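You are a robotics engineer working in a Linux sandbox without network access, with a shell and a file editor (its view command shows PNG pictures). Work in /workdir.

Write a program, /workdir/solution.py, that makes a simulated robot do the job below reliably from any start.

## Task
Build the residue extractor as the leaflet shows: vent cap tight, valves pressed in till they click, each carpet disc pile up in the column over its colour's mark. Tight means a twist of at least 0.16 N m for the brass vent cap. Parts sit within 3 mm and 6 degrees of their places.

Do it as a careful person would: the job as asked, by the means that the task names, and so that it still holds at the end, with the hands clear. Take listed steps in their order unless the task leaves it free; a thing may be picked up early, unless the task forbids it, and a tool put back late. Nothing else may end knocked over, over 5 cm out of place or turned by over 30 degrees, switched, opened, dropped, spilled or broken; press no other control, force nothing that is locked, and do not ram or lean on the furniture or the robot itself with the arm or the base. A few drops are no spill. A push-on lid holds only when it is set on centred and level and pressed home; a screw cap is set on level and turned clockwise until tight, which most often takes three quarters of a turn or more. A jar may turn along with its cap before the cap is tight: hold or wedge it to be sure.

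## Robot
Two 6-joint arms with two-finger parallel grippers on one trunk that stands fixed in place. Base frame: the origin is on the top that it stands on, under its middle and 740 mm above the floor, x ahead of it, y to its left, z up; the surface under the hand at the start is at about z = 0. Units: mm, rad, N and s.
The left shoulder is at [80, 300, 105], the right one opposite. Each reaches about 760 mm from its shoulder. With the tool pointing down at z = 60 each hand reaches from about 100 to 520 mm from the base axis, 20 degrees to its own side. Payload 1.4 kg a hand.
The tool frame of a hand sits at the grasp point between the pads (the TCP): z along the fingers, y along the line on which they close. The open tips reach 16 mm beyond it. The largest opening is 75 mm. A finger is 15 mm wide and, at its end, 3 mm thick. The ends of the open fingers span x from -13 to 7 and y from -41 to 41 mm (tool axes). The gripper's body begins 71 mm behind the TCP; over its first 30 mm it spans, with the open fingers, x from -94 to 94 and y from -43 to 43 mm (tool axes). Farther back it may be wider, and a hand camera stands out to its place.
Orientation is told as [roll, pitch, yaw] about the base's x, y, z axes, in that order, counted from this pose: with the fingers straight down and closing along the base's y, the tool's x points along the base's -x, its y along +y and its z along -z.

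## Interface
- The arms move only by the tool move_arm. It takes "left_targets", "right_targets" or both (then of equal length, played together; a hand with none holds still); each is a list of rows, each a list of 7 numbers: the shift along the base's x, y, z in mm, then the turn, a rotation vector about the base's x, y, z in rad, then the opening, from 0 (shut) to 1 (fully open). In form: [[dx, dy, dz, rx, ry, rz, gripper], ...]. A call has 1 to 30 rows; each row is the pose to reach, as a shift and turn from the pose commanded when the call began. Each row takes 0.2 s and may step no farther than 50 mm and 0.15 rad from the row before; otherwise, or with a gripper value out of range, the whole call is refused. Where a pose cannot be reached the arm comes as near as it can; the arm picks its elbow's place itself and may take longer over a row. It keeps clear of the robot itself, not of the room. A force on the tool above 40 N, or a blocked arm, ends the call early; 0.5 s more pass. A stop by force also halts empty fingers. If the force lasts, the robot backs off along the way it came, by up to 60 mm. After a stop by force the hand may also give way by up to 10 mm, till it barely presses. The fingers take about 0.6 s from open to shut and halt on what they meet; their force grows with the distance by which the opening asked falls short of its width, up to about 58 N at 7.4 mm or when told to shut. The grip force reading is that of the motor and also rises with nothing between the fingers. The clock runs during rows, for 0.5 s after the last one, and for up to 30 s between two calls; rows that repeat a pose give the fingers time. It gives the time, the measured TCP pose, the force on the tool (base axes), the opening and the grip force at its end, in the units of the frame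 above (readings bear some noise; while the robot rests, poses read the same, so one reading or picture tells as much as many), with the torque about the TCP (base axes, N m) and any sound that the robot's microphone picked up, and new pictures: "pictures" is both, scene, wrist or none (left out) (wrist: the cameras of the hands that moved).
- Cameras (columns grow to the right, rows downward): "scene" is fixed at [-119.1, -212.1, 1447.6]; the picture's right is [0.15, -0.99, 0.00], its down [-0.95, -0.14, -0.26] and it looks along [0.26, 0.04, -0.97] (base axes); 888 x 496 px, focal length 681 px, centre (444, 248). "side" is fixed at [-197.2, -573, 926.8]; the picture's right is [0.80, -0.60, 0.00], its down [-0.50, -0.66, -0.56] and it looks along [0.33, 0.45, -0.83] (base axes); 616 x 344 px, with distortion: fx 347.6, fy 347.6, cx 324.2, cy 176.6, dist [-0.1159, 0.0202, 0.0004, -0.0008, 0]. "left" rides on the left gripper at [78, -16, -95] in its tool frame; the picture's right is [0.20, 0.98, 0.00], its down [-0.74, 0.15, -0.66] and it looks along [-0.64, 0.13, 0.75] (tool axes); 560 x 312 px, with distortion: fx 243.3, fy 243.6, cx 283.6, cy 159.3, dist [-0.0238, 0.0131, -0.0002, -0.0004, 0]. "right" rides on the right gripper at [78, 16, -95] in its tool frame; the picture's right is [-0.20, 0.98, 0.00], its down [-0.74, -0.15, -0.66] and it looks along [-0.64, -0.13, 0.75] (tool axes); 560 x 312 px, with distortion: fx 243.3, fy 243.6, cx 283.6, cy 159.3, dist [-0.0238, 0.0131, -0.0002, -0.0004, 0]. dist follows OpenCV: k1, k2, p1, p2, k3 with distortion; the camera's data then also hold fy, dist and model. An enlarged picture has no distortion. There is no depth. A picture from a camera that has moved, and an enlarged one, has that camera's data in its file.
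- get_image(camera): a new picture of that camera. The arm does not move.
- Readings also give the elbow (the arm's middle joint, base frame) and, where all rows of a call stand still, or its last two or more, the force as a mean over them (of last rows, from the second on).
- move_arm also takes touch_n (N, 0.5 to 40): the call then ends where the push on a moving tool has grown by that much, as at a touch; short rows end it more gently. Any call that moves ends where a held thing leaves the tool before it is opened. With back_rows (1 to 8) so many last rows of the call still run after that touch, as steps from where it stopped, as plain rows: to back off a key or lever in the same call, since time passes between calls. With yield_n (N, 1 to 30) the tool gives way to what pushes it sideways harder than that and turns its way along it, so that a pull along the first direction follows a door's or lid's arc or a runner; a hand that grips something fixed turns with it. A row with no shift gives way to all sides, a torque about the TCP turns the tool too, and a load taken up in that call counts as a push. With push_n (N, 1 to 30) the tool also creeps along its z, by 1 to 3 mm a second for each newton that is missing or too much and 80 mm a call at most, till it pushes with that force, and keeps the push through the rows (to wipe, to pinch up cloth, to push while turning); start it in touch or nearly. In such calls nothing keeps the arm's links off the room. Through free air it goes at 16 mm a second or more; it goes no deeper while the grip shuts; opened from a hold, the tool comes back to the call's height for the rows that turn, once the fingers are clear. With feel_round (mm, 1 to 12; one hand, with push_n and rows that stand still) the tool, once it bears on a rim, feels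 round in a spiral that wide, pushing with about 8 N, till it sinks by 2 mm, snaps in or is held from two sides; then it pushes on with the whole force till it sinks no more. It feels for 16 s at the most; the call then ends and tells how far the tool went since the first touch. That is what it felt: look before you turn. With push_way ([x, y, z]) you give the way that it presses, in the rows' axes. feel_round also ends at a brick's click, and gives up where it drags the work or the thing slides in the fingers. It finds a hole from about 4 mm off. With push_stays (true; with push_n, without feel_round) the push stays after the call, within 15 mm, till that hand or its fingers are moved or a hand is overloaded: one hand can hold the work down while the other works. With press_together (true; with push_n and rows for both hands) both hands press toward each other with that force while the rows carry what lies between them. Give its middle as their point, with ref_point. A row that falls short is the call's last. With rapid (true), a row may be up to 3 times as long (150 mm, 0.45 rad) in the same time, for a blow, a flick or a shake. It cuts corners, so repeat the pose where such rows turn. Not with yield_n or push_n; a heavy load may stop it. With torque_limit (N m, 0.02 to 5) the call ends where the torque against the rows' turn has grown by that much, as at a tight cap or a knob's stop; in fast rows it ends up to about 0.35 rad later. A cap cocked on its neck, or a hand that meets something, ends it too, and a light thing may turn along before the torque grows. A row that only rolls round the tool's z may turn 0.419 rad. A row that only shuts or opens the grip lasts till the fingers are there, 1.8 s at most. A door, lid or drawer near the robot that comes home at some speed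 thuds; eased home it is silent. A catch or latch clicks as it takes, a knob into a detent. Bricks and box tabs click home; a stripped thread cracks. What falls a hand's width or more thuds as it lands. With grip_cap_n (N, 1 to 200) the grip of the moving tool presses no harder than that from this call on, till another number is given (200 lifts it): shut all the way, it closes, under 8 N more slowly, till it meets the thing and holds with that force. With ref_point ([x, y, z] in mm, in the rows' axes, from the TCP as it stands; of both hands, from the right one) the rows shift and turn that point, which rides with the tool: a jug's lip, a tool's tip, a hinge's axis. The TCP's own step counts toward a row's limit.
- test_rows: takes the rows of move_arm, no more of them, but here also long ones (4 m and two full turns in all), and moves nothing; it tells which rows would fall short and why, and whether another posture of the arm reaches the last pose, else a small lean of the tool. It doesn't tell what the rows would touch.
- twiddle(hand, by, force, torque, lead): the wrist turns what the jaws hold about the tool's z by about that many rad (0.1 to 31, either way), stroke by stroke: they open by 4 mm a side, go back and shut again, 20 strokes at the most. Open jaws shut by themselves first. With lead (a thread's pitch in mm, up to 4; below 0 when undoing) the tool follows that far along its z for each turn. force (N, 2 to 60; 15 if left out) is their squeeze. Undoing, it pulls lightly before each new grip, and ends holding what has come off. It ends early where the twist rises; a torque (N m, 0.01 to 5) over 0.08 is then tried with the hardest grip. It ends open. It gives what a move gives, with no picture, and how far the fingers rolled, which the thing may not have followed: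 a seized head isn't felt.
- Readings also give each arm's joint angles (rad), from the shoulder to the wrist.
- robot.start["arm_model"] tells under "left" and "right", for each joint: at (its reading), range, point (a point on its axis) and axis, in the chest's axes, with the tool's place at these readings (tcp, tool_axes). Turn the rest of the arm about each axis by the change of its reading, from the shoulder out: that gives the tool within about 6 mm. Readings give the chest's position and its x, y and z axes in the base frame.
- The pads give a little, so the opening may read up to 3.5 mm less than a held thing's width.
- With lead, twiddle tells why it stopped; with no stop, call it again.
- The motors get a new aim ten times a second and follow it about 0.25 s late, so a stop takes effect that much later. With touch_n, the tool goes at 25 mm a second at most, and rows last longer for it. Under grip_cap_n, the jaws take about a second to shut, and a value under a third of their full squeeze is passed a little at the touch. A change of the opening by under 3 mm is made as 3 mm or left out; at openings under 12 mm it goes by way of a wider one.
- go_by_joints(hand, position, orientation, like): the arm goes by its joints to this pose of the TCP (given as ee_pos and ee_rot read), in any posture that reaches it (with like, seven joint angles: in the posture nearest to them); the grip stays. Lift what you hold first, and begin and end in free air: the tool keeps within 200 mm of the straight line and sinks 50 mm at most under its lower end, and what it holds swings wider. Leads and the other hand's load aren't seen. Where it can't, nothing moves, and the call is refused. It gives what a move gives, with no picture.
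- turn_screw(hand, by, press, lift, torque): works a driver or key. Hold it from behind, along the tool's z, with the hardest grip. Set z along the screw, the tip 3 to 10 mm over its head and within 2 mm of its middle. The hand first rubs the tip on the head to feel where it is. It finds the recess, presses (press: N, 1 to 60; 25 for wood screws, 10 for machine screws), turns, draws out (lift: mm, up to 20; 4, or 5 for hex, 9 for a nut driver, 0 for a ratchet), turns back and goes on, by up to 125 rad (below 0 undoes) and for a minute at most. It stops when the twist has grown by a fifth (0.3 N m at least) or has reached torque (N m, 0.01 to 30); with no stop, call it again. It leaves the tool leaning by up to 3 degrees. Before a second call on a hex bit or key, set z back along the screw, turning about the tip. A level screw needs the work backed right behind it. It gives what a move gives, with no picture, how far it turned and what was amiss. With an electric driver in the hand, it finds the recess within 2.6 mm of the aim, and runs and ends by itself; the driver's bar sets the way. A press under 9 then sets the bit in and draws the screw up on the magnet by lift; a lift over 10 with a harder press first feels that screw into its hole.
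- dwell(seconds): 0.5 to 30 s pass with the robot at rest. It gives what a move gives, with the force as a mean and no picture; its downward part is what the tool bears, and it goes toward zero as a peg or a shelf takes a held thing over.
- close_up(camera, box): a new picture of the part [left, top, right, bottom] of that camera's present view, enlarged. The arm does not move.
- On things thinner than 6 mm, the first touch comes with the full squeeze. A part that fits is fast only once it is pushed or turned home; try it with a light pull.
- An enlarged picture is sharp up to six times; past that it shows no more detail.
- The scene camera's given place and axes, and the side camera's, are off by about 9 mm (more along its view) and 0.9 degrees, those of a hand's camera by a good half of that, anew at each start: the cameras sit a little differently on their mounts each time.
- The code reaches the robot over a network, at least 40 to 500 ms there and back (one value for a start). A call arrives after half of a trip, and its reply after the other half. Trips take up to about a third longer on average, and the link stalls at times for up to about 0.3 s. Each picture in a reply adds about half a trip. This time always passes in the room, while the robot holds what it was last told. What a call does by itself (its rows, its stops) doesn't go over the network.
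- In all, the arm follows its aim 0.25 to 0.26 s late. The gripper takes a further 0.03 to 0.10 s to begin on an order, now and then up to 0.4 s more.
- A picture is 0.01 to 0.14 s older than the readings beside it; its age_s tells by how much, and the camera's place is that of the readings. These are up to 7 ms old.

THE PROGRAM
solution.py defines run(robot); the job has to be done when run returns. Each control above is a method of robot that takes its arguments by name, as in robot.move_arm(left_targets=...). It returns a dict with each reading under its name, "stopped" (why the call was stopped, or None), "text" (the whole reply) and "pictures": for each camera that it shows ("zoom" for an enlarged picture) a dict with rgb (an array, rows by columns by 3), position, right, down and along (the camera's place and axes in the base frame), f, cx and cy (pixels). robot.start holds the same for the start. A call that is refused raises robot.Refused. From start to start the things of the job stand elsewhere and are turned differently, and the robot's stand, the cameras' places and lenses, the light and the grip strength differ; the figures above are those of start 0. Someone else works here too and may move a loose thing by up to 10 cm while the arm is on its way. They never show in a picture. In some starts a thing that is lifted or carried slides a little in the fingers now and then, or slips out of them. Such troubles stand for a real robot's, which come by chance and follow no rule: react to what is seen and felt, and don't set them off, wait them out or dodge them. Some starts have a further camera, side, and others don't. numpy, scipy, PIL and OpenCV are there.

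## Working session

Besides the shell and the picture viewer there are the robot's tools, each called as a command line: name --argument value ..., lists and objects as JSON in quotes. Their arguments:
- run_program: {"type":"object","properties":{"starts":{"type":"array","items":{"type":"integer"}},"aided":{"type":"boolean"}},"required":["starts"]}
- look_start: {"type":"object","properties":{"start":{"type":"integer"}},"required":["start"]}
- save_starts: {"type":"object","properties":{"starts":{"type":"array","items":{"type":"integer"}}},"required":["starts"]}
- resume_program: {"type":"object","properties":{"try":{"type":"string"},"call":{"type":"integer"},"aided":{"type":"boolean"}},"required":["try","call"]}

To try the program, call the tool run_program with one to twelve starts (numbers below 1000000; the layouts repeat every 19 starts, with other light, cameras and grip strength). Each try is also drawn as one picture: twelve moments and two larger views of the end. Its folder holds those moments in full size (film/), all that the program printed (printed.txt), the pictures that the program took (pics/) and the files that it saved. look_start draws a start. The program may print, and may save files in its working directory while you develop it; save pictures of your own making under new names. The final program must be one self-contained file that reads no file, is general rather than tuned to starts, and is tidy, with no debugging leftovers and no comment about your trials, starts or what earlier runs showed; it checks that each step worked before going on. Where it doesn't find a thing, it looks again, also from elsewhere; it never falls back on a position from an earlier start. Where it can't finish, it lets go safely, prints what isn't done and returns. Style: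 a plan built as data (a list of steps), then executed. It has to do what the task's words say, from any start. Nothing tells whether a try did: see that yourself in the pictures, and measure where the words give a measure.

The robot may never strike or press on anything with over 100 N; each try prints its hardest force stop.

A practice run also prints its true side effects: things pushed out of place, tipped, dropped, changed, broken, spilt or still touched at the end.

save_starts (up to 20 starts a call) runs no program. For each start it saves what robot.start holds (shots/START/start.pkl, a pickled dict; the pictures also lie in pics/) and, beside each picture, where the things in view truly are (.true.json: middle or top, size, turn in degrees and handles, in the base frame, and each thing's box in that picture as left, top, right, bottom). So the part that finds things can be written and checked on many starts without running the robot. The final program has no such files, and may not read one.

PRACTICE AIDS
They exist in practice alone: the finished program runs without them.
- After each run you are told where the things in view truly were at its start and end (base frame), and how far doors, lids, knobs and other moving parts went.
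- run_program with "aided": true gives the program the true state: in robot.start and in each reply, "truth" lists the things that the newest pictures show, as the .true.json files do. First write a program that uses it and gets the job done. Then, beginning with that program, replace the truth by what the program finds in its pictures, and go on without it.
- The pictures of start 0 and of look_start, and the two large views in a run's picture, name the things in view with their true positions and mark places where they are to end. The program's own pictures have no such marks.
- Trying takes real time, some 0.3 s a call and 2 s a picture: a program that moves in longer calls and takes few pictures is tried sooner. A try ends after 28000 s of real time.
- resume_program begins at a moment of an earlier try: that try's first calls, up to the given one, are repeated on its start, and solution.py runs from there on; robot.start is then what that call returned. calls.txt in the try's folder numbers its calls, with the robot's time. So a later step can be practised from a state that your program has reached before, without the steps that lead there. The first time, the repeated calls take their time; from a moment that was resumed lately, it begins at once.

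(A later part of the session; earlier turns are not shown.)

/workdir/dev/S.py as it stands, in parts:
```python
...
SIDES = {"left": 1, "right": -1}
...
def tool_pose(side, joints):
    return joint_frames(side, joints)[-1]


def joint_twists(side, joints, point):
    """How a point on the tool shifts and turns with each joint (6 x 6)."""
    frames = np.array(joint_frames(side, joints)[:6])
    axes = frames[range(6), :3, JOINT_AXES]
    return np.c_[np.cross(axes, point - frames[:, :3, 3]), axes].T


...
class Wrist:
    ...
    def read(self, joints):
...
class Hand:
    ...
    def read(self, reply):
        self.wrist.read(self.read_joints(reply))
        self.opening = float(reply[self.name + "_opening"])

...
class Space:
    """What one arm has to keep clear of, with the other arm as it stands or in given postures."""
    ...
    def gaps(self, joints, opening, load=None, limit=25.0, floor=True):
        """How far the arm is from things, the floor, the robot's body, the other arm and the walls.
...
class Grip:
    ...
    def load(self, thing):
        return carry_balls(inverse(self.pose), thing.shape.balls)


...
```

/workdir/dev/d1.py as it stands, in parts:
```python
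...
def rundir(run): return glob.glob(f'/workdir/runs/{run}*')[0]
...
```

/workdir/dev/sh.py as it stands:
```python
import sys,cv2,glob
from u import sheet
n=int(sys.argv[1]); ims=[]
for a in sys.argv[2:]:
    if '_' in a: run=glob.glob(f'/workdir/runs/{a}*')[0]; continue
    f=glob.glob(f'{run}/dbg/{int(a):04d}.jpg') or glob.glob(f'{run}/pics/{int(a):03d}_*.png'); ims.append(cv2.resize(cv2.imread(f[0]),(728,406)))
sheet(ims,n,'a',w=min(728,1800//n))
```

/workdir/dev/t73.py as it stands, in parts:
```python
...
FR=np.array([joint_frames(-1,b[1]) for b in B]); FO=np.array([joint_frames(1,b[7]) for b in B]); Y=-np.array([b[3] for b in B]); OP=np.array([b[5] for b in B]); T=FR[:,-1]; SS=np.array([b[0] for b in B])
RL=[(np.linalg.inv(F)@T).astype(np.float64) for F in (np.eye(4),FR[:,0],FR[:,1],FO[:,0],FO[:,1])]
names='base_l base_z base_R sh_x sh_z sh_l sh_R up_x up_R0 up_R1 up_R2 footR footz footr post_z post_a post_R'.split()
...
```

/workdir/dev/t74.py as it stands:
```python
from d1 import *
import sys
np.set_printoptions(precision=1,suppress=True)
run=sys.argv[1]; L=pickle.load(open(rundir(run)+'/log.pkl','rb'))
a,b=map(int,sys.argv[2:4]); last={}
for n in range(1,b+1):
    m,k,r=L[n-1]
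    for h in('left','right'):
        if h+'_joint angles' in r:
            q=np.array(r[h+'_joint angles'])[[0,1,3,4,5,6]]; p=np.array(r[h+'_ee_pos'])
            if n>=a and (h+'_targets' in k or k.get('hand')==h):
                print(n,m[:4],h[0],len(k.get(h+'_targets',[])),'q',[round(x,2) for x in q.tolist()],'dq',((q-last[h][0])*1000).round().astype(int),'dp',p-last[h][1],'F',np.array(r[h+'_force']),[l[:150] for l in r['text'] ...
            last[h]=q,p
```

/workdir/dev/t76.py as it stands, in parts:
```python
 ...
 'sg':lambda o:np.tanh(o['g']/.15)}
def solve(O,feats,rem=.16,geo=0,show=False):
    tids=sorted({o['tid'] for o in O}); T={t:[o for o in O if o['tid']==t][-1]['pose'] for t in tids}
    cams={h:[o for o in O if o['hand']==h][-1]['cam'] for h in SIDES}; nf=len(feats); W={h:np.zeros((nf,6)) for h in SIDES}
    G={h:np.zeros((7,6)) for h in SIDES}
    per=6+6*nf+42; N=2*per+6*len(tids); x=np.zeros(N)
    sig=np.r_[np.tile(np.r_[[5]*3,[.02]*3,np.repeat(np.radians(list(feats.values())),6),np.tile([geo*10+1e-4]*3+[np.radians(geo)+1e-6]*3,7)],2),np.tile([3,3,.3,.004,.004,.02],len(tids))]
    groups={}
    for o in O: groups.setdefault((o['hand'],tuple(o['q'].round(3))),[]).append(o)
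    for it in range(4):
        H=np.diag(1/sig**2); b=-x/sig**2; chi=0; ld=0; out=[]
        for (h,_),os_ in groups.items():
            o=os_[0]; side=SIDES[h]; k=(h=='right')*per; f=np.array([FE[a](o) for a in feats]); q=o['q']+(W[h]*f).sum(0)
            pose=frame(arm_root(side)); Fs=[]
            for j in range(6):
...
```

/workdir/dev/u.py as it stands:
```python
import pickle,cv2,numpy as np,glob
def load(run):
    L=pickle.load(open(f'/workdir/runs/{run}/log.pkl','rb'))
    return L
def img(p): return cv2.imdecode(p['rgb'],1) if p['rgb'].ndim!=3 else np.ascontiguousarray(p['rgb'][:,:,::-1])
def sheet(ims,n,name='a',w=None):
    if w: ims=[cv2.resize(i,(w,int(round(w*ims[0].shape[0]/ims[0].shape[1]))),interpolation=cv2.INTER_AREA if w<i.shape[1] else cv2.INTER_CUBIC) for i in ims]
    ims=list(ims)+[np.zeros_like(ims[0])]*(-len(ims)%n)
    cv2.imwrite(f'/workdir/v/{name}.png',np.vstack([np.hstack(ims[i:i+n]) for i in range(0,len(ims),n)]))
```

```bash
cd /workdir/dev; python - <<'E'
s=open('t76.py').read()
s=s.replace("def solve(O,feats,rem=.16,geo=0,show=False):","def solve(O,feats,rem=.16,geo=0,show=False,free=()):")
s=s.replace("np.tile([3,3,.3,.004,.004,.02],len(tids))]","np.concatenate([[3,3,5,.03,.03,.02] if K[t] in free else [3,3,.3,.004,.004,.02] for t in tids])]")
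s=s.replace("    G={h:","    K={o['tid']:o['kind'] for o in O}\n    G={h:")
s=s.replace("    ev=chi+","    if free and show: [print(K[t],T[t][:3,3],np.degrees(T[t][2,:2])) for t in tids]\n    ev=chi+")
open('t76.py','w').write(s)
E
cat > t77.py <<'E'
from t76 import *
for run in sys.argv[1:]:
    O=pickle.load(open(f'ba_{run}.pkl','rb')); O=[o for o in O if o['n']<(700 if '224' in run else 1160)]
    B={'one':1.4,'sin':1.3,'cos':.7,'play':.12}
    solve(O,B,geo=.2,rem=.1,free=('leaflet',))
    for o in O: o['fixed']=1
    print(run,solve(O,B,rem=.1)[:2],solve(O,B,rem=.1,free=('leaflet',))[:2],solve(O,B,rem=.1,geo=.2,free=('leaflet',),show=True)[:2])
    O=[o for o in O if o['kind']!='leaflet']
    print('noleaf',solve(O,B,rem=.1)[:2],solve(O,B,rem=.1,geo=.2,show=True)[:2])
E
python t77.py 023_start214 023_start222 > o1.txt & python t77.py 023_start224 > o2.txt; wait; cat o1.txt o2.txt | sed 's/np.float64//g'
```

```text
foot [ 56.27 299.2   -0.06] [0.04 0.01]
leaflet [515.95 -48.28   1.99] [-0.44 -0.08]
lid [ 428.53 -174.96   -0.53] [-0.09 -0.12]
lid [287.64 -10.93  80.55] [-0.07  0.24]
base [287.33 -10.59   0.12] [ 0.01 -0.43]
rack [411.69  58.51  -0.38] [0.04 0.19]
plate [306.38 260.45   0.14] [-0.4  0.2]
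strip [ 288.66 -331.01    0.12] [-0.55 -0.11]
left
[[ 3.55 -0.88 -1.05 -0.1  -0.67  0.01]
 [-0.87 -0.64 -1.05  0.17  0.01  0.01]
 [ 0.22 -0.63  0.8   0.19  0.    0.04]
 [-0.2  -0.64 -0.15  0.31  0.01  0.03]
 [ 0.1  -0.63 -3.39  0.    0.01 -0.44]
 [ 0.1   0.76  0.37  0.    0.08  0.03]]
right
[[ 0.63  0.88  0.06 -0.16 -0.26  0.01]
 [-2.12  0.49  0.06  0.05  0.01  0.01]
 [ 0.26  0.49 -0.19 -0.04 -0.   -0.29]
 [-0.62  0.5   1.77  0.07  0.    0.1 ]
 [-0.11  0.5   0.7   0.03  0.01 -0.43]
 [-0.11 -0.63  0.06  0.03 -0.05 -0.05]]
023_start214 ((-11853.919916700688), (3870.1309075597514)) ((-11866.90555156074), (3847.708381899967)) ((-12124.21349776704), (3487.5915956842778))
left
[[ 2.37 -0.48 -1.23  0.17 -0.49  0.  ]
 [ 0.56 -0.44 -1.23  0.09  0.01  0.  ]
 [ 0.12 -0.44  0.9   0.22  0.01  0.1 ]
 [-0.25 -0.44  0.37  0.38  0.01 -0.02]
 [-0.   -0.44 -3.57 -0.    0.01 -0.34]
 [-0.    0.39  0.3  -0.   -0.03  0.02]]
right
[[ 0.56  1.21  0.67 -0.25 -0.24  0.02]
 [-2.94  0.47  0.67  0.01  0.01  0.01]
 [ 0.29  0.47 -0.71 -0.06 -0.01 -0.43]
 [-0.6   0.48  1.86  0.2   0.   -0.03]
 [-0.13  0.48  1.65  0.02  0.   -0.54]
 [-0.13 -0.61 -0.03  0.02 -0.07 -0.05]]
noleaf ((-9701.910018512246), (2497.1264811360625)) ((-9932.37909161312), (2165.0541560463994))
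leaflet [503.89  28.34   2.61] [-0.31  0.18]
plate [310.57 207.2    0.15] [-0.14  0.25]
lid [ 407.39 -197.97   -0.52] [-0.13 -0.18]
lid [287.15 -63.76  78.6 ] [0.13 0.22]
rack [432.04  10.09  -0.64] [ 0.   -0.08]
base [285.93 -63.17  -0.55] [-0.09 -0.34]
strip [ 327.53 -355.91    0.38] [-0.48 -0.08]
left
[[ 0.05  0.85 -3.74  0.19 -0.52 -0.  ]
 [-4.87  0.97 -3.74 -0.04  0.01 -0.  ]
 [ 0.79  0.97  0.58  0.14 -0.03  0.01]
 [-1.93  0.97  4.42 -0.04  0.01  0.21]
 [ 0.47  0.98  0.21  0.04  0.   -0.17]
 [ 0.47 -3.47  0.07  0.04 -0.07  0.  ]]
right
[[ 3.97 -0.31 -2.67 -0.09 -0.22 -0.02]
 [ 0.05  0.3  -2.67 -0.01  0.02 -0.02]
 [-0.1   0.3  -1.29 -0.09  0.02  0.02]
 [-0.44  0.3  -0.4  -0.04  0.04  0.11]
 [-0.39  0.3  -3.62  0.03  0.05 -0.12]
 [-0.39  0.75 -0.3   0.03 -0.1  -0.01]]
023_start222 ((-8318.942367902928), (2374.927986140554)) ((-8309.37333252525), (2370.566926522173)) ((-8597.851518959922), (2038.8951712332705))
left
[[-0.55  1.21 -3.43  0.12 -0.28 -0.  ]
 [-5.21  1.03 -3.43  0.09  0.01 -0.01]
 [ 0.7   1.03  0.44  0.19 -0.03  0.04]
 [-2.19  1.03  5.19 -0.08  0.01  0.23]
 [ 0.56  1.03  1.16  0.04  0.01 -0.23]
 [ 0.56 -4.74  0.03  0.04 -0.12  0.  ]]
right
[[ 4.34  0.04 -2.76 -0.16 -0.21 -0.01]
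 [-3.28  0.16 -2.76 -0.17  0.01 -0.01]
 [-0.12  0.16 -0.23 -0.01  0.01 -0.03]
 [-0.55  0.16  0.6   0.01  0.03 -0.14]
 [-0.39  0.16 -3.74  0.01  0.03 -0.02]
 [-0.39  0.45 -0.31  0.01 -0.02  0.  ]]
noleaf ((-7442.252684567213), (1788.4682509723511)) ((-7745.563635277403), (1427.3511888459332))
foot [  61.29 -300.66   -0.34] [-0.02  0.17]
leaflet [ 528.92 -126.54    2.63] [-0.6   0.22]
plate [313.56 160.09   0.66] [-0.41  0.26]
rack [413.52  -1.38  -0.33] [-0.03 -0.1 ]
lid [ 448.71 -229.6    -0.62] [-0.   -0.35]
lid [ 292.9  -110.76   80.19] [0.18 0.21]
base [ 292.51 -110.47   -0.27] [-0.05 -0.46]
strip [ 213.3  -423.22    0.56] [0.44 0.09]
left
[[-0.99  4.14  0.3   0.07 -0.4  -0.  ]
 [-0.55 -0.22  0.3   0.02  0.01 -0.  ]
 [ 0.36 -0.22  0.67  0.06 -0.    0.05]
 [ 0.41 -0.22  0.15  0.05 -0.02  0.  ]
 [-0.08 -0.22  0.12  0.01 -0.02  0.06]
 [-0.09  1.03  0.19  0.01  0.09 -0.07]]
right
[[ 1.51 -2.73 -0.74 -0.27 -0.47 -0.02]
 [-2.36  0.19 -0.74  0.08  0.01 -0.03]
 [-0.1   0.19 -0.44  0.05  0.01  0.02]
 [ 0.81  0.19 -0.13  0.04 -0.02  0.01]
 [-0.43  0.19  0.65 -0.04 -0.02 -0.1 ]
 [-0.43  0.96 -0.32 -0.04  0.06  0.01]]
023_start224 ((-6929.88237858101), (1917.2590492892539)) ((-6919.097287629233), (1915.4153754381655)) ((-7130.174281108753), (1628.896895041671))
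left
[[-0.5   4.08  0.41  0.09 -0.31 -0.  ]
 [-0.19 -0.06  0.41  0.01  0.01 -0.  ]
 [ 0.34 -0.06  0.24 -0.02 -0.   -0.01]
 [ 0.5  -0.06  0.1  -0.04 -0.02 -0.09]
 [-0.   -0.06 -0.88  0.01 -0.02  0.01]
 [-0.   -0.01  0.16  0.01  0.07 -0.07]]
right
[[ 0.58 -2.82 -0.2  -0.31 -0.42 -0.02]
 [-2.66  0.07 -0.2   0.1   0.   -0.02]
 [-0.11  0.07 -0.63 -0.03  0.01 -0.02]
 [ 0.62  0.07  0.39  0.03 -0.02  0.02]
 [-0.04  0.07  0.65 -0.05 -0.02 -0.13]
 [-0.03  1.23 -0.22 -0.05  0.01  0.01]]
noleaf ((-5756.326197895893), (1155.7477920345398)) ((-5901.887892797834), (942.2118690514885))
```

```bash
cd /workdir; grep -v "  ok " runs/023_start225/out.txt | grep -v "fit " | grep -vE "inspect|sightings|confirm" | cut -c1-190 | tail -42; echo; awk '/=====/{p=1} p' runs/023_start222/out.txt | awk '/screw the vent/{exit} 1' | grep -v "  ok " | grep -v "  fit " | cut -c1-150 | head -70
```

```text
[151 235s]   BAD blue carpet disc [359.00 -314.00 7.00] 0 err [ 5.7  3.6 -0.7] 0.16 conf True blue
[151 235s]   BAD collecting vial [312.00 -586.00 28.00] 0 err [7.7 2.7 0.1] 0.38 conf True 
[151 235s]   BAD yellow carpet disc [410.00 -575.00 7.00] 0 err [ 7.9  3.8 -0.7] 0.69 conf True yellow
[151 235s]   BAD red carpet disc [114.00 -380.00 7.00] 0 err [ 6.8  1.1 -0.7] 0.23 conf True red
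[151 235s]   BAD collecting vial [547.00 -478.00 28.00] 0 err [ 7.7  4.2 -0.1] 0.56 conf True 
[151 235s]   BAD green carpet disc [152.00 -581.00 7.00] 0 err [ 8.   1.9 -0.6] 0.47 conf True green
[151 235s] ===== set the vent cap on cpu 49.38
[167 235s]   PICK right cap@[65,-169,8] final lean 16 h 10 cost 0.55 0.16
[168 246s]   ! move_arm stopped in row 28 (right hand): the arm was blocked (arm near the robot's body); the commanded pose is now the measured one [stops so far: 1 stopped in row 28 (right 
[168 246s]   TROUBLE the right arm was stopped: stopped in row 28 (right hand): the arm was blocked (arm near the robot's body); the commanded pose is now the measured one
[168 246s] ===== set the vent cap on cpu 50.13
[168 246s]   recover
[168 246s]   back_off left
[168 246s]   back_off right
[184 246s]   PICK right cap@[65,-169,8] final lean 16 h 10 cost 0.55 0.16
[185 251s]   ! move_arm None [stops so far: 1]
[185 251s]   recheck right cap@[65,-169,8]
[188 251s]   TROUBLE there is no room for the fingers at the cap
[188 251s] ===== set the vent cap on cpu 50.94
[188 251s]   recover
[188 251s]   back_off left
[188 251s]   back_off right
[225 251s]   PICK right cap@[65,-169,9] final lean 16 h 10 cost 0.80 0.17
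[226 261s]   ! move_arm None [stops so far: 1]
[226 261s]   recheck right cap@[65,-169,9]
[230 263s]   ! move_arm None [stops so far: 1]
[230 263s]   TROUBLE the right arm did not get where it was sent
[230 263s] ===== set the vent cap on cpu 52.22
[230 263s]   recover
[230 263s]   back_off left
[230 263s]   back_off right
[231 264s]   ! go_by_joints None [stops so far: 1]
[249 264s]   PICK right cap@[66,-169,9] final lean 16 h 10 cost 0.49 0.17
[250 269s]   ! move_arm None [stops so far: 1]
[250 269s]   recheck right cap@[66,-169,9]
[253 269s]   TROUBLE there is no room for the fingers at the cap
[253 269s]   recover
[253 269s]   back_off left
[253 269s]   back_off right
[254 277s]   ! move_arm None [stops so far: 1]
[255 278s]   ! move_arm None [stops so far: 1]
[255 278s] cpu 53.40 wall 469.02

[66 116s] ===== set the vent cap on cpu 30.81
[66 116s]   PICK left cap@[298,355,8] final lean 40 h 10 cost 0.00 0.00
[68 123s]   recheck left cap@[298,355,8]
[69 123s]   confirm left cap@[298,355,8] 0.48
[74 128s]     steer [2.9 0.6 2.5] [ 0.2 -1.1  0.1] -> [-0.5  0.3 -0.1] in 2
[75 131s]     pinch 26.40 of 27.40 F 17.60
[76 132s]   insert left <Seat> <Stance>
[77 138s]   face right <(12, 3)> <function> [[-1.17  0.58  1.17  0.69 -0.07 -0.09] [-1.16  0.6   1.24  0.6  -0.07 -0.08]] -> False
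[77 138s]   watchers left <Seat> <Stance> -> [left scene side]
[78 138s]       group 2 m 0.54 n 284 sur 3 [ 1.3 -2.8  3.5 -0.6  0.   0.4]
[80 138s]       NOFIT side foot m 0.85/0.87 n 18 sur 1 0.3px [-0.1  0.3  1.5 -0.   0.1 -0.1]
[83 138s]     placing cap aside 9.02 lean 1.64 depth -15.18 seen [base cap]
[83 138s]   line_up left [left scene side] <Seat>
[88 146s]     steer [  7.   -5.6 -12.2] [ 1.   0.9 -0. ] -> [-0.3 -0.3 -0.2] in 5
[91 146s]     placing cap aside 3.37 lean 1.19 depth -3.46 seen [base cap]
[98 153s]     steer [-2.  -2.7 -0.5] [ 0.1  1.  -0. ] -> [ 0.3 -0.2  0.1] in 7
[101 153s]     placing cap aside 1.89 lean 1.29 depth -3.38 seen [base cap]
[108 161s]     steer [ 0.2 -1.9 -0.4] [ 0.   1.1 -0. ] -> [-0.2  0.1  1.3] in 7
[111 161s]     placing cap aside 1.07 lean 0.77 depth -1.99 seen [base cap]
[115 166s]     steer [ 1.  -0.2  1. ] [ 0.4  0.3 -0. ] -> [-0.2  0.1 -0.5] in 4
[118 166s]     placing cap aside 0.94 lean 1.22 depth -3.83 seen [base cap]
[125 174s]     steer [-0.2 -0.9 -0.8] [-0.1  1.1 -0. ] -> [-0.1 -0.9  0.8] in 7
[128 174s]     placing cap aside 1.85 lean 0.63 depth -1.98 seen [base cap]
[130 177s]     steer [ 0.7 -1.7  1. ] [-0.3  0.5 -0. ] -> [ 0.1 -0.2 -0.1] in 2
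[133 177s]     placing cap aside 0.75 lean 0.73 depth -3.37 seen [base cap]
[137 180s]     placing cap aside 0.97 lean 0.51 depth -3.09 seen [base cap]
[137 180s]   enter left [left scene side] <Seat> -> False
[138 182s]   line_up left [left scene side] <Seat>
[144 188s]     steer [-0.9  4.  -9. ] [ 0.3  0.7 -0. ] -> [-0.3  0.3 -0. ] in 6
[147 188s]     placing cap aside 0.66 lean 1.09 depth -2.63 seen [base cap]
[151 191s]     placing cap aside 1.13 lean 1.13 depth -3.12 seen [base cap]
[151 191s]   enter left [left scene side] <Seat> -> False
[152 193s]   line_up left [left scene side] <Seat>
[159 200s]     steer [ 1.5 -1.8 -7.2] [-1.6 -0.5  0. ] -> [ 1.  -1.8  2.7] in 7
[162 200s]     placing cap aside 2.70 lean 1.94 depth -0.30 seen [base cap]
[169 211s]     steer [ 1.4 -2.4  2.7] [ 0.5  1.6 -0. ] -> [-1.7  2.  -1.3] in 7
[172 211s]     placing cap aside 1.98 lean 1.01 depth -4.44 seen [base cap]
[176 215s]     steer [-1.3  1.4 -1.4] [ 0.7 -0.5  0. ] -> [-0.1  0.1 -0.1] in 4
[179 215s]     placing cap aside 0.45 lean 1.03 depth -3.14 seen [base cap]
[183 218s]     placing cap aside 0.67 lean 1.00 depth -3.43 seen [base cap]
[183 218s]   enter left [left scene side] <Seat> -> False
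[184 220s]   line_up left [left scene side] <Seat>
[191 228s]     steer [-0.5  1.9 -8.4] [ 1.  -0.6  0. ] -> [-1.4  2.7  0.4] in 7
[194 228s]     placing cap aside 2.55 lean 1.54 depth -3.00 seen [base cap]
[201 237s]     steer [-1.1  2.3  0. ] [ 0.9 -1.   0. ] -> [ 0.6 -1.5  1.7] in 7
[204 237s]     placing cap aside 2.12 lean 0.90 depth -2.42 seen [base cap]
[211 246s]     steer [ 0.2 -2.1  0.6] [ 0.1 -1.   0. ] -> [ 1.5 -3.3  1. ] in 7
[214 246s]     placing cap aside 4.47 lean 1.65 depth -1.87 seen [base cap]
[220 254s]     steer [ 1.8 -4.1  1.1] [-0.5 -1.8  0. ] -> [-0.1  0.3 -0.5] in 6
[223 254s]     placing cap aside 1.38 lean 0.42 depth -3.39 seen [base cap]
[229 262s]     steer [-1.1 -0.9 -0.4] [-0.1 -0.5  0. ] -> [0.1 0.2 1.1] in 6
[232 262s]     placing cap aside 0.45 lean 0.79 depth -3.26 seen [base cap]
[236 264s]     placing cap aside 0.42 lean 0.72 depth -3.51 seen [base cap]
[236 264s]   enter left [left scene side] <Seat> -> False
[237 266s]   TROUBLE the cap would not go in
[237 266s] ===== set the vent cap on cpu 38.65
[237 266s]   recover
[238 267s]   back_off left
[239 269s]   back_off right
[239 269s]   set_aside left
[249 269s]   set_down left <Stance>
[251 275s]       NOFIT left base m 0.32/0.37 n 469 sur 13 2.6px [ 0.3 -1.2  5.7 -0.7 -0.2  0.1]
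[255 280s]   confirm left cap@[160,-144,8] 0.48
[262 280s]   PICK right cap@[160,-143,8] final lean 16 h 10 cost 0.04 0.00
[264 293s]   recheck right cap@[160,-143,8]
[265 293s]   confirm right cap@[159,-143,8] 0.48
[269 297s]     steer [-0.4 -0.4 -1.6] [ 0.1 -0.5  0.2] -> [ 0.4  0.1 -0.1] in 1
[270 299s]     pinch 26.60 of 27.40 F 17.50
[271 301s]   insert right <Seat> <Stance>
[273 310s]   face left <(12, 3)> <function> [[ 0.41 -0.2   2.    1.06 -0.04 -0.1 ] [ 0.4  -0.19  2.09  0.97 -0.03 -0.11]] -> True
```

```bash
cd /workdir/dev; python t74.py 023_start222 88 152 | cut -c1-130; python t74.py 023_start225 168 230 | cut -c1-330; python sh.py 3 023_start222 131 135 136 187 188 189 2>&1 | tail -1;  python - <<'E'
from d1 import *
ims=[cv2.resize(cv2.imread(f'/workdir/runs/{r}/dbg/{n:04d}.jpg'),(728,406)) for r,n in [('023_start222',135),('023_start222',136),('023_start222',137),('023_start225',186),('023_start225',187),('023_start225',228)]]
cv2.imwrite('/workdir/v/a.png',cv2.resize(np.vstack([np.hstack(ims[:3]),np.hstack(ims[3:])]),None,fx=.8,fy=.8))
E
```

```text
88 move l 2 q [1.15, 0.63, 1.12, 0.71, 1.66, 0.06] dq [ 0  0  0  0  0 -9] dp [1.  0.3 0.1] F [-2.8  4.3 -3.1] []
92 move l 2 q [1.15, 0.63, 1.12, 0.7, 1.64, 0.06] dq [ -4  -1   2 -12 -21   2] dp [-1.4 -3.3  1. ] F [ 0.5 -1.6  0.7] []
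93 move l 2 q [1.15, 0.63, 1.12, 0.7, 1.64, 0.06] dq [ 0  1 -2  3  0  0] dp [ 0.1  0.4 -0.4] F [-2.8  3.7 -2.9] []
94 move l 2 q [1.15, 0.63, 1.12, 0.7, 1.64, 0.06] dq [ 0  0  0 -2  0 -2] dp [0. 0. 0.] F [-0.8  1.8 -0.1] []
95 move l 2 q [1.15, 0.63, 1.12, 0.7, 1.64, 0.06] dq [ 2  0  0  2  1 -3] dp [ 0.3  0.1 -0.1] F [-2.8  4.4 -2.5] []
96 move l 2 q [1.15, 0.63, 1.12, 0.71, 1.64, 0.05] dq [ 0  2  0  7  0 -6] dp [-1.2  1.5 -1.5] F [-1.1  3.2 -1.6] []
97 move l 2 q [1.15, 0.63, 1.11, 0.71, 1.64, 0.04] dq [ 2  0 -2  0  0 -7] dp [-0.2 -0.3  0. ] F [-3.4  7.3 -3.4] []
98 move l 2 q [1.15, 0.63, 1.12, 0.71, 1.64, 0.03] dq [  0   0   2   0   0 -14] dp [0.3 0.1 0.1] F [-2.3  5.7 -2.3] []
102 move l 2 q [1.15, 0.64, 1.11, 0.7, 1.64, 0.05] dq [ 0  7 -2 -7  0 16] dp [ 0.5 -1.7 -2.3] F [-2.1  5.  -2.3] []
103 move l 2 q [1.15, 0.64, 1.11, 0.7, 1.64, 0.05] dq [-2 -2  0  0  0  0] dp [0.3 0.1 0.3] F [-0.3 -0.1 -0.9] []
104 move l 2 q [1.15, 0.64, 1.11, 0.7, 1.64, 0.05] dq [0 0 0 0 0 2] dp [ 0.  -0.1  0.1] F [-1.4  2.4 -1.7] []
105 move l 2 q [1.15, 0.64, 1.11, 0.7, 1.64, 0.05] dq [0 0 0 0 0 0] dp [0.3 0.1 0.3] F [-2.1  3.1 -1.7] []
106 move l 2 q [1.15, 0.64, 1.11, 0.7, 1.64, 0.05] dq [0 0 0 0 0 3] dp [0.3 0.1 0.2] F [ 1.  -2.2  0.4] []
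107 move l 2 q [1.15, 0.64, 1.11, 0.7, 1.64, 0.06] dq [0 0 0 0 0 7] dp [-0.4 -0.2  0.1] F [ 0.7 -1.1 -0.7] []
108 move l 2 q [1.15, 0.63, 1.11, 0.7, 1.64, 0.06] dq [ 0 -1  0  0  0 -1] dp [0.4 0.2 0.2] F [ 1.1 -1.8 -1.4] []
112 move l 4 q [1.15, 0.64, 1.11, 0.7, 1.64, 0.04] dq [  0   1  -3   0   0 -16] dp [ 1.  -0.7  1.3] F [ 0.1 -0.9 -1.6] []
113 move l 2 q [1.15, 0.64, 1.11, 0.7, 1.64, 0.04] dq [ 0  0 -2  0  0 -5] dp [0.2 0.1 0.1] F [-1.5  4.4 -3.5] []
114 move l 2 q [1.15, 0.64, 1.11, 0.7, 1.64, 0.04] dq [ 0  0  0  0  0 -2] dp [-0.3 -0.1  0. ] F [-2.   3.1 -2.9] []
115 move l 2 q [1.15, 0.64, 1.11, 0.71, 1.64, 0.03] dq [ 0  0  0  4  0 -4] dp [-0.1  1.  -0.2] F [-0.6  2.1 -1.8] []
119 move l 2 q [1.15, 0.64, 1.11, 0.71, 1.64, 0.04] dq [ 0  0 -2  0  0 13] dp [-0.9 -0.6  0.1] F [-1.2  4.6 -3.5] []
120 move l 2 q [1.15, 0.64, 1.11, 0.7, 1.64, 0.04] dq [ 2  0  2 -6  0 -6] dp [ 0.4 -1.4  1. ] F [-0.5  1.3 -1.8] []
121 move l 2 q [1.15, 0.64, 1.11, 0.71, 1.64, 0.03] dq [  0   0   0   6   0 -10] dp [-0.4  1.1 -0.6] F [-1.4  2.  -1.2] []
122 move l 2 q [1.15, 0.64, 1.11, 0.71, 1.64, 0.02] dq [-2  0 -2  0  0 -7] dp [ 1.   0.4 -0.5] F [-3.3  7.2 -4.1] []
123 move l 2 q [1.15, 0.64, 1.11, 0.71, 1.64, 0.03] dq [-2  4  0  1  0 12] dp [ 0.2  0.4 -1.6] F [-0.6  1.1 -0.9] []
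124 move l 2 q [1.15, 0.64, 1.11, 0.71, 1.64, 0.04] dq [ 0  0  0  0  0 12] dp [-0.5 -0.4  0.2] F [-1.7  4.1 -2.1] []
125 move l 2 q [1.15, 0.64, 1.11, 0.72, 1.64, 0.04] dq [ 0  0 -1  6  0  0] dp [-0.1  1.4 -0.5] F [-2.7  5.6 -4.9] []
129 move l 2 q [1.15, 0.64, 1.11, 0.71, 1.64, 0.04] dq [ 0  0  0 -4  0  0] dp [ 0.7 -0.9  0.9] F [-1.4  2.3 -2.7] []
130 move l 2 q [1.15, 0.64, 1.11, 0.71, 1.64, 0.05] dq [ 0  0  0 -3  0  4] dp [ 0.  -0.5  0.3] F [-0.5  2.4 -1.1] []
134 move l 5 q [1.15, 0.64, 1.1, 0.71, 1.64, 0.05] dq [ 2  3 -2  0  2  0] dp [-0.3 -0.9 -1.3] F [-3.9 10.4 -4.6] []
138 move l 4 q [1.15, 0.65, 1.07, 0.73, 1.64, 0.05] dq [  2   6 -37  17   0   0] dp [ 0.7 -3.6  8.9] F [-2.2  4.9 -2.3] []
139 move l 4 q [1.15, 0.66, 1.07, 0.73, 1.64, 0.04] dq [  0  12   4   0  -2 -11] dp [-0.2  0.7 -7.6] F [-2.5  8.  -4. ] []
140 move l 2 q [1.15, 0.66, 1.07, 0.74, 1.64, 0.03] dq [-4  0 -2 14  0 -8] dp [ 0.8  2.7 -0.6] F [-4.   6.3 -4.7] []
141 move l 2 q [1.15, 0.66, 1.07, 0.74, 1.64, 0.04] dq [ 0 -2  0  0  0 15] dp [-0.3  0.3 -0.1] F [-1.   1.9 -1.5] []
142 move l 2 q [1.15, 0.66, 1.07, 0.74, 1.64, 0.06] dq [ 0  0  2  2  2 11] dp [-0.6  0.1  0.2] F [ 1.1 -4.   0.8] []
143 move l 2 q [1.15, 0.66, 1.07, 0.74, 1.64, 0.06] dq [ 0  0 -2  0 -2  0] dp [0.2 0.1 0. ] F [-1.3  1.9 -2. ] []
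144 move l 2 q [1.15, 0.66, 1.07, 0.74, 1.64, 0.06] dq [0 0 0 2 0 0] dp [0.  0.1 0. ] F [-1.3  3.9 -2.9] []
148 move l 5 q [1.15, 0.66, 1.07, 0.74, 1.64, 0.06] dq [0 2 0 0 2 2] dp [-0.3 -0.2 -0.4] F [-2.   4.5 -1.6] []
152 move l 4 q [1.15, 0.66, 1.04, 0.78, 1.64, 0.06] dq [  2   0 -33  36   0   0] dp [-1.2  1.3  7.1] F [-0.7  1.2 -1.3] []
168 move r 30 q [1.44, -0.13, 2.25, 1.17, 1.54, 0.06] dq [ 612  330  124 -220 -253  993] dp [-138.    87.7  -88.9] F [-0.5  0.2  0.1] ['stops so far: 1', "stopped in row 28 (right hand): the arm was blocked (arm near the robot's body); the commanded pose is now the measured one"]
185 move r 6 q [1.42, -0.06, 2.26, 1.21, 1.55, 0.07] dq [-12  75   2  38   1  14] dp [ -0.4 -12.7  -5.5] F [0.  0.7 2.4] ['stops so far: 1']
226 move r 5 q [1.41, -0.03, 2.24, 1.26, 1.55, 0.08] dq [-12  28 -13  51   2   5] dp [ 0.1 -8.5  4.3] F [-0.5  0.  -1.1] ['stops so far: 1']
230 move r 8 q [1.42, -0.03, 2.26, 1.24, 1.53, 0.07] dq [  5   2  16 -25 -14  -4] dp [-2.6  0.4 -4.8] F [0.  0.9 2.6] ['stops so far: 1']
IndexError: list index out of range
```

View /workdir/v/a.png

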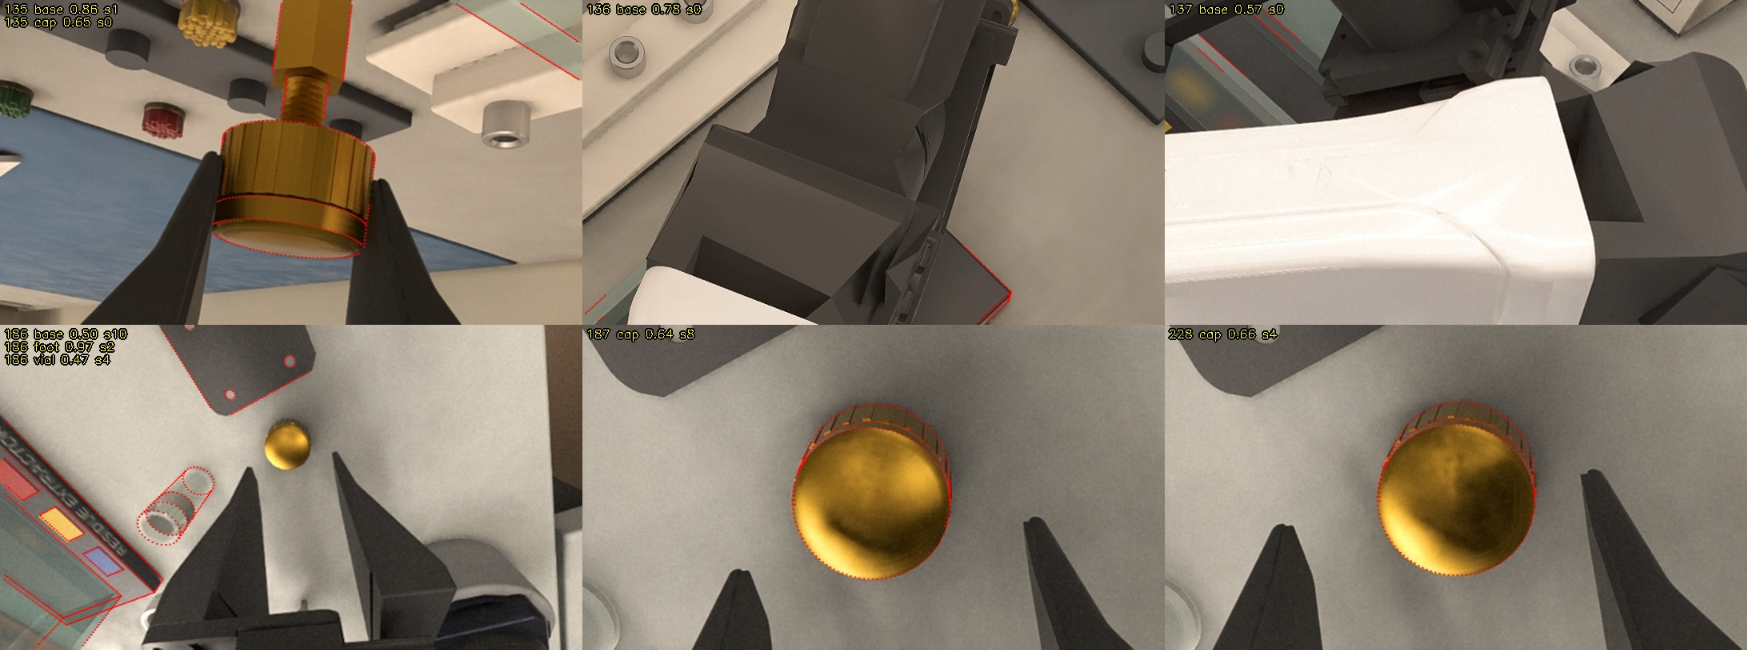

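```bash
cd /workdir/dev; cat > t78.py <<'E'
from d1 import *
import sys
np.set_printoptions(precision=2,suppress=True)
run=sys.argv[1]; L=pickle.load(open(rundir(run)+'/log.pkl','rb')); h=sys.argv[2]; sd=SIDES[h]
for n in map(int,sys.argv[3:]):
    m,k,r=L[n-1]; a,b,_,c,d,e,f=r[h+'_joint angles']; q=np.array([-sd*a,b,c,d,-sd*(e-np.pi/2),-sd*f]); J=joint_twists(sd,q,tool_pose(sd,q)[:3,3])
    print(n,'q',q,'tau',J.T@np.r_[np.array(r[h+'_force'])/1000,r[h+'_moment']])
E
python t78.py 023_start222 left 76 88 92 93 95 97 102 103 105 108 113 122 125 134 138 139 140 148 180; python - <<'E'
from d1 import *
for n in (79,100,133,146,178,232):
    c,name,k=pickle.load(open(rundir('023_start222')+f'/snap/{n:04d}.pkl','rb')); h=c.hands[0]; print(n,(h.leads*1000).round(), h.sag*1000, (h.aim-h.wrist.joints)*1000)
print(c.hands[1].joints, Space(c,h).gaps(h.joints,27,None,60))
E
```

```text
76 q [ 0.19 -0.57  2.65  0.4  -0.07 -0.03] tau [ 0.02  0.46  0.93  0.33 -0.01 -0.  ]
88 q [-1.15  0.63  1.12  0.71 -0.09 -0.06] tau [-0.39  1.52  2.12  1.43  0.14 -0.02]
92 q [-1.15  0.63  1.12  0.7  -0.07 -0.06] tau [-0.09 -0.31 -0.56 -0.41  0.03 -0.05]
93 q [-1.15  0.63  1.12  0.7  -0.07 -0.06] tau [-0.52  1.4   1.92  1.26  0.16 -0.04]
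95 q [-1.15  0.63  1.12  0.7  -0.07 -0.06] tau [-0.35  1.17  1.88  1.34  0.13 -0.06]
97 q [-1.15  0.63  1.11  0.71 -0.07 -0.04] tau [-0.07  1.62  2.81  2.08  0.08  0.04]
102 q [-1.15  0.64  1.11  0.7  -0.07 -0.05] tau [0.07 1.07 1.86 1.36 0.02 0.02]
103 q [-1.15  0.64  1.11  0.7  -0.07 -0.05] tau [-0.18  0.51  0.38  0.15  0.09 -0.03]
105 q [-1.15  0.64  1.11  0.7  -0.07 -0.05] tau [-0.35  0.85  1.37  1.    0.14 -0.01]
108 q [-1.15  0.63  1.11  0.7  -0.07 -0.06] tau [ 0.07  0.8   0.13 -0.25  0.05  0.02]
113 q [-1.15  0.64  1.11  0.7  -0.07 -0.04] tau [ 0.26  1.75  2.19  1.38 -0.02  0.01]
122 q [-1.15  0.64  1.11  0.71 -0.07 -0.02] tau [ 0.04  1.99  3.03  2.14  0.04 -0.03]
125 q [-1.15  0.64  1.11  0.72 -0.07 -0.04] tau [-0.06  2.44  2.99  1.85  0.03  0.03]
134 q [-1.15  0.64  1.1   0.71 -0.07 -0.05] tau [ 0.44  2.26  3.88  2.9  -0.11  0.08]
138 q [-1.15  0.65  1.07  0.73 -0.07 -0.05] tau [-0.03  1.03  1.8   1.35  0.05  0.05]
139 q [-1.15  0.66  1.07  0.73 -0.07 -0.04] tau [ 0.6   1.95  3.04  2.2  -0.12  0.03]
140 q [-1.15  0.66  1.07  0.74 -0.07 -0.03] tau [-0.51  2.37  3.15  2.12  0.18 -0.04]
148 q [-1.15  0.66  1.07  0.74 -0.07 -0.06] tau [0.01 0.72 1.49 1.19 0.04 0.02]
180 q [-1.14  0.69  1.    0.8  -0.05 -0.07] tau [ 0.17  0.54  0.78  0.59 -0.02  0.06]
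79 [[-10. -11. -30. -18. -18. -15.]
 [ 12.  22.  17.  20.  18.  21.]] [ 0.   -2.62 -1.89 -5.06 -0.27  0.  ] [  6.9   13.4  -22.78  -4.32   1.09   6.38]
100 [[-10.  -7. -33. -34. -22. -23.]
 [ 12.  31.  18.  15.   8.  14.]] [ 0.   -2.65 -1.88 -4.92 -0.19  0.01] [  1.54   9.92 -10.47 -13.73  -7.91  -3.85]
133 [[-10. -31. -33. -42. -22. -19.]
 [ 12.  25.  18.  12.   8.  18.]] [ 0.   -2.65 -1.87 -4.91 -0.17 -0.  ] [  1.37  -5.22  -9.45 -19.86  -6.72  -0.37]
146 [[-10. -32. -31. -34. -22. -22.]
 [ 12.  22.  24.  31.   8.  23.]] [ 0.   -2.66 -1.86 -4.79 -0.16 -0.01] [ 1.12 -7.86 -4.89 -6.94 -7.08  0.85]
178 [[-10. -42. -42. -47. -20. -20.]
 [ 12.  19.  21.  21.  16.  17.]] [ 0.   -2.65 -1.82 -4.55 -0.03 -0.05] [  1.46 -14.85 -10.96 -17.67  -1.12  -2.04]
232 [[-11. -34. -33. -23. -19. -18.]
 [ 12.  27.  12.  43.  26.  21.]] [ 0.   -2.65 -1.83 -4.59 -0.06 -0.04] [  0.53  -6.85 -10.65   6.3    3.46   2.08]
[-0.6  -0.54  2.15  0.89 -0.01 -0.  ] [ 9.69 60.   60.   60.   60.  ]
```

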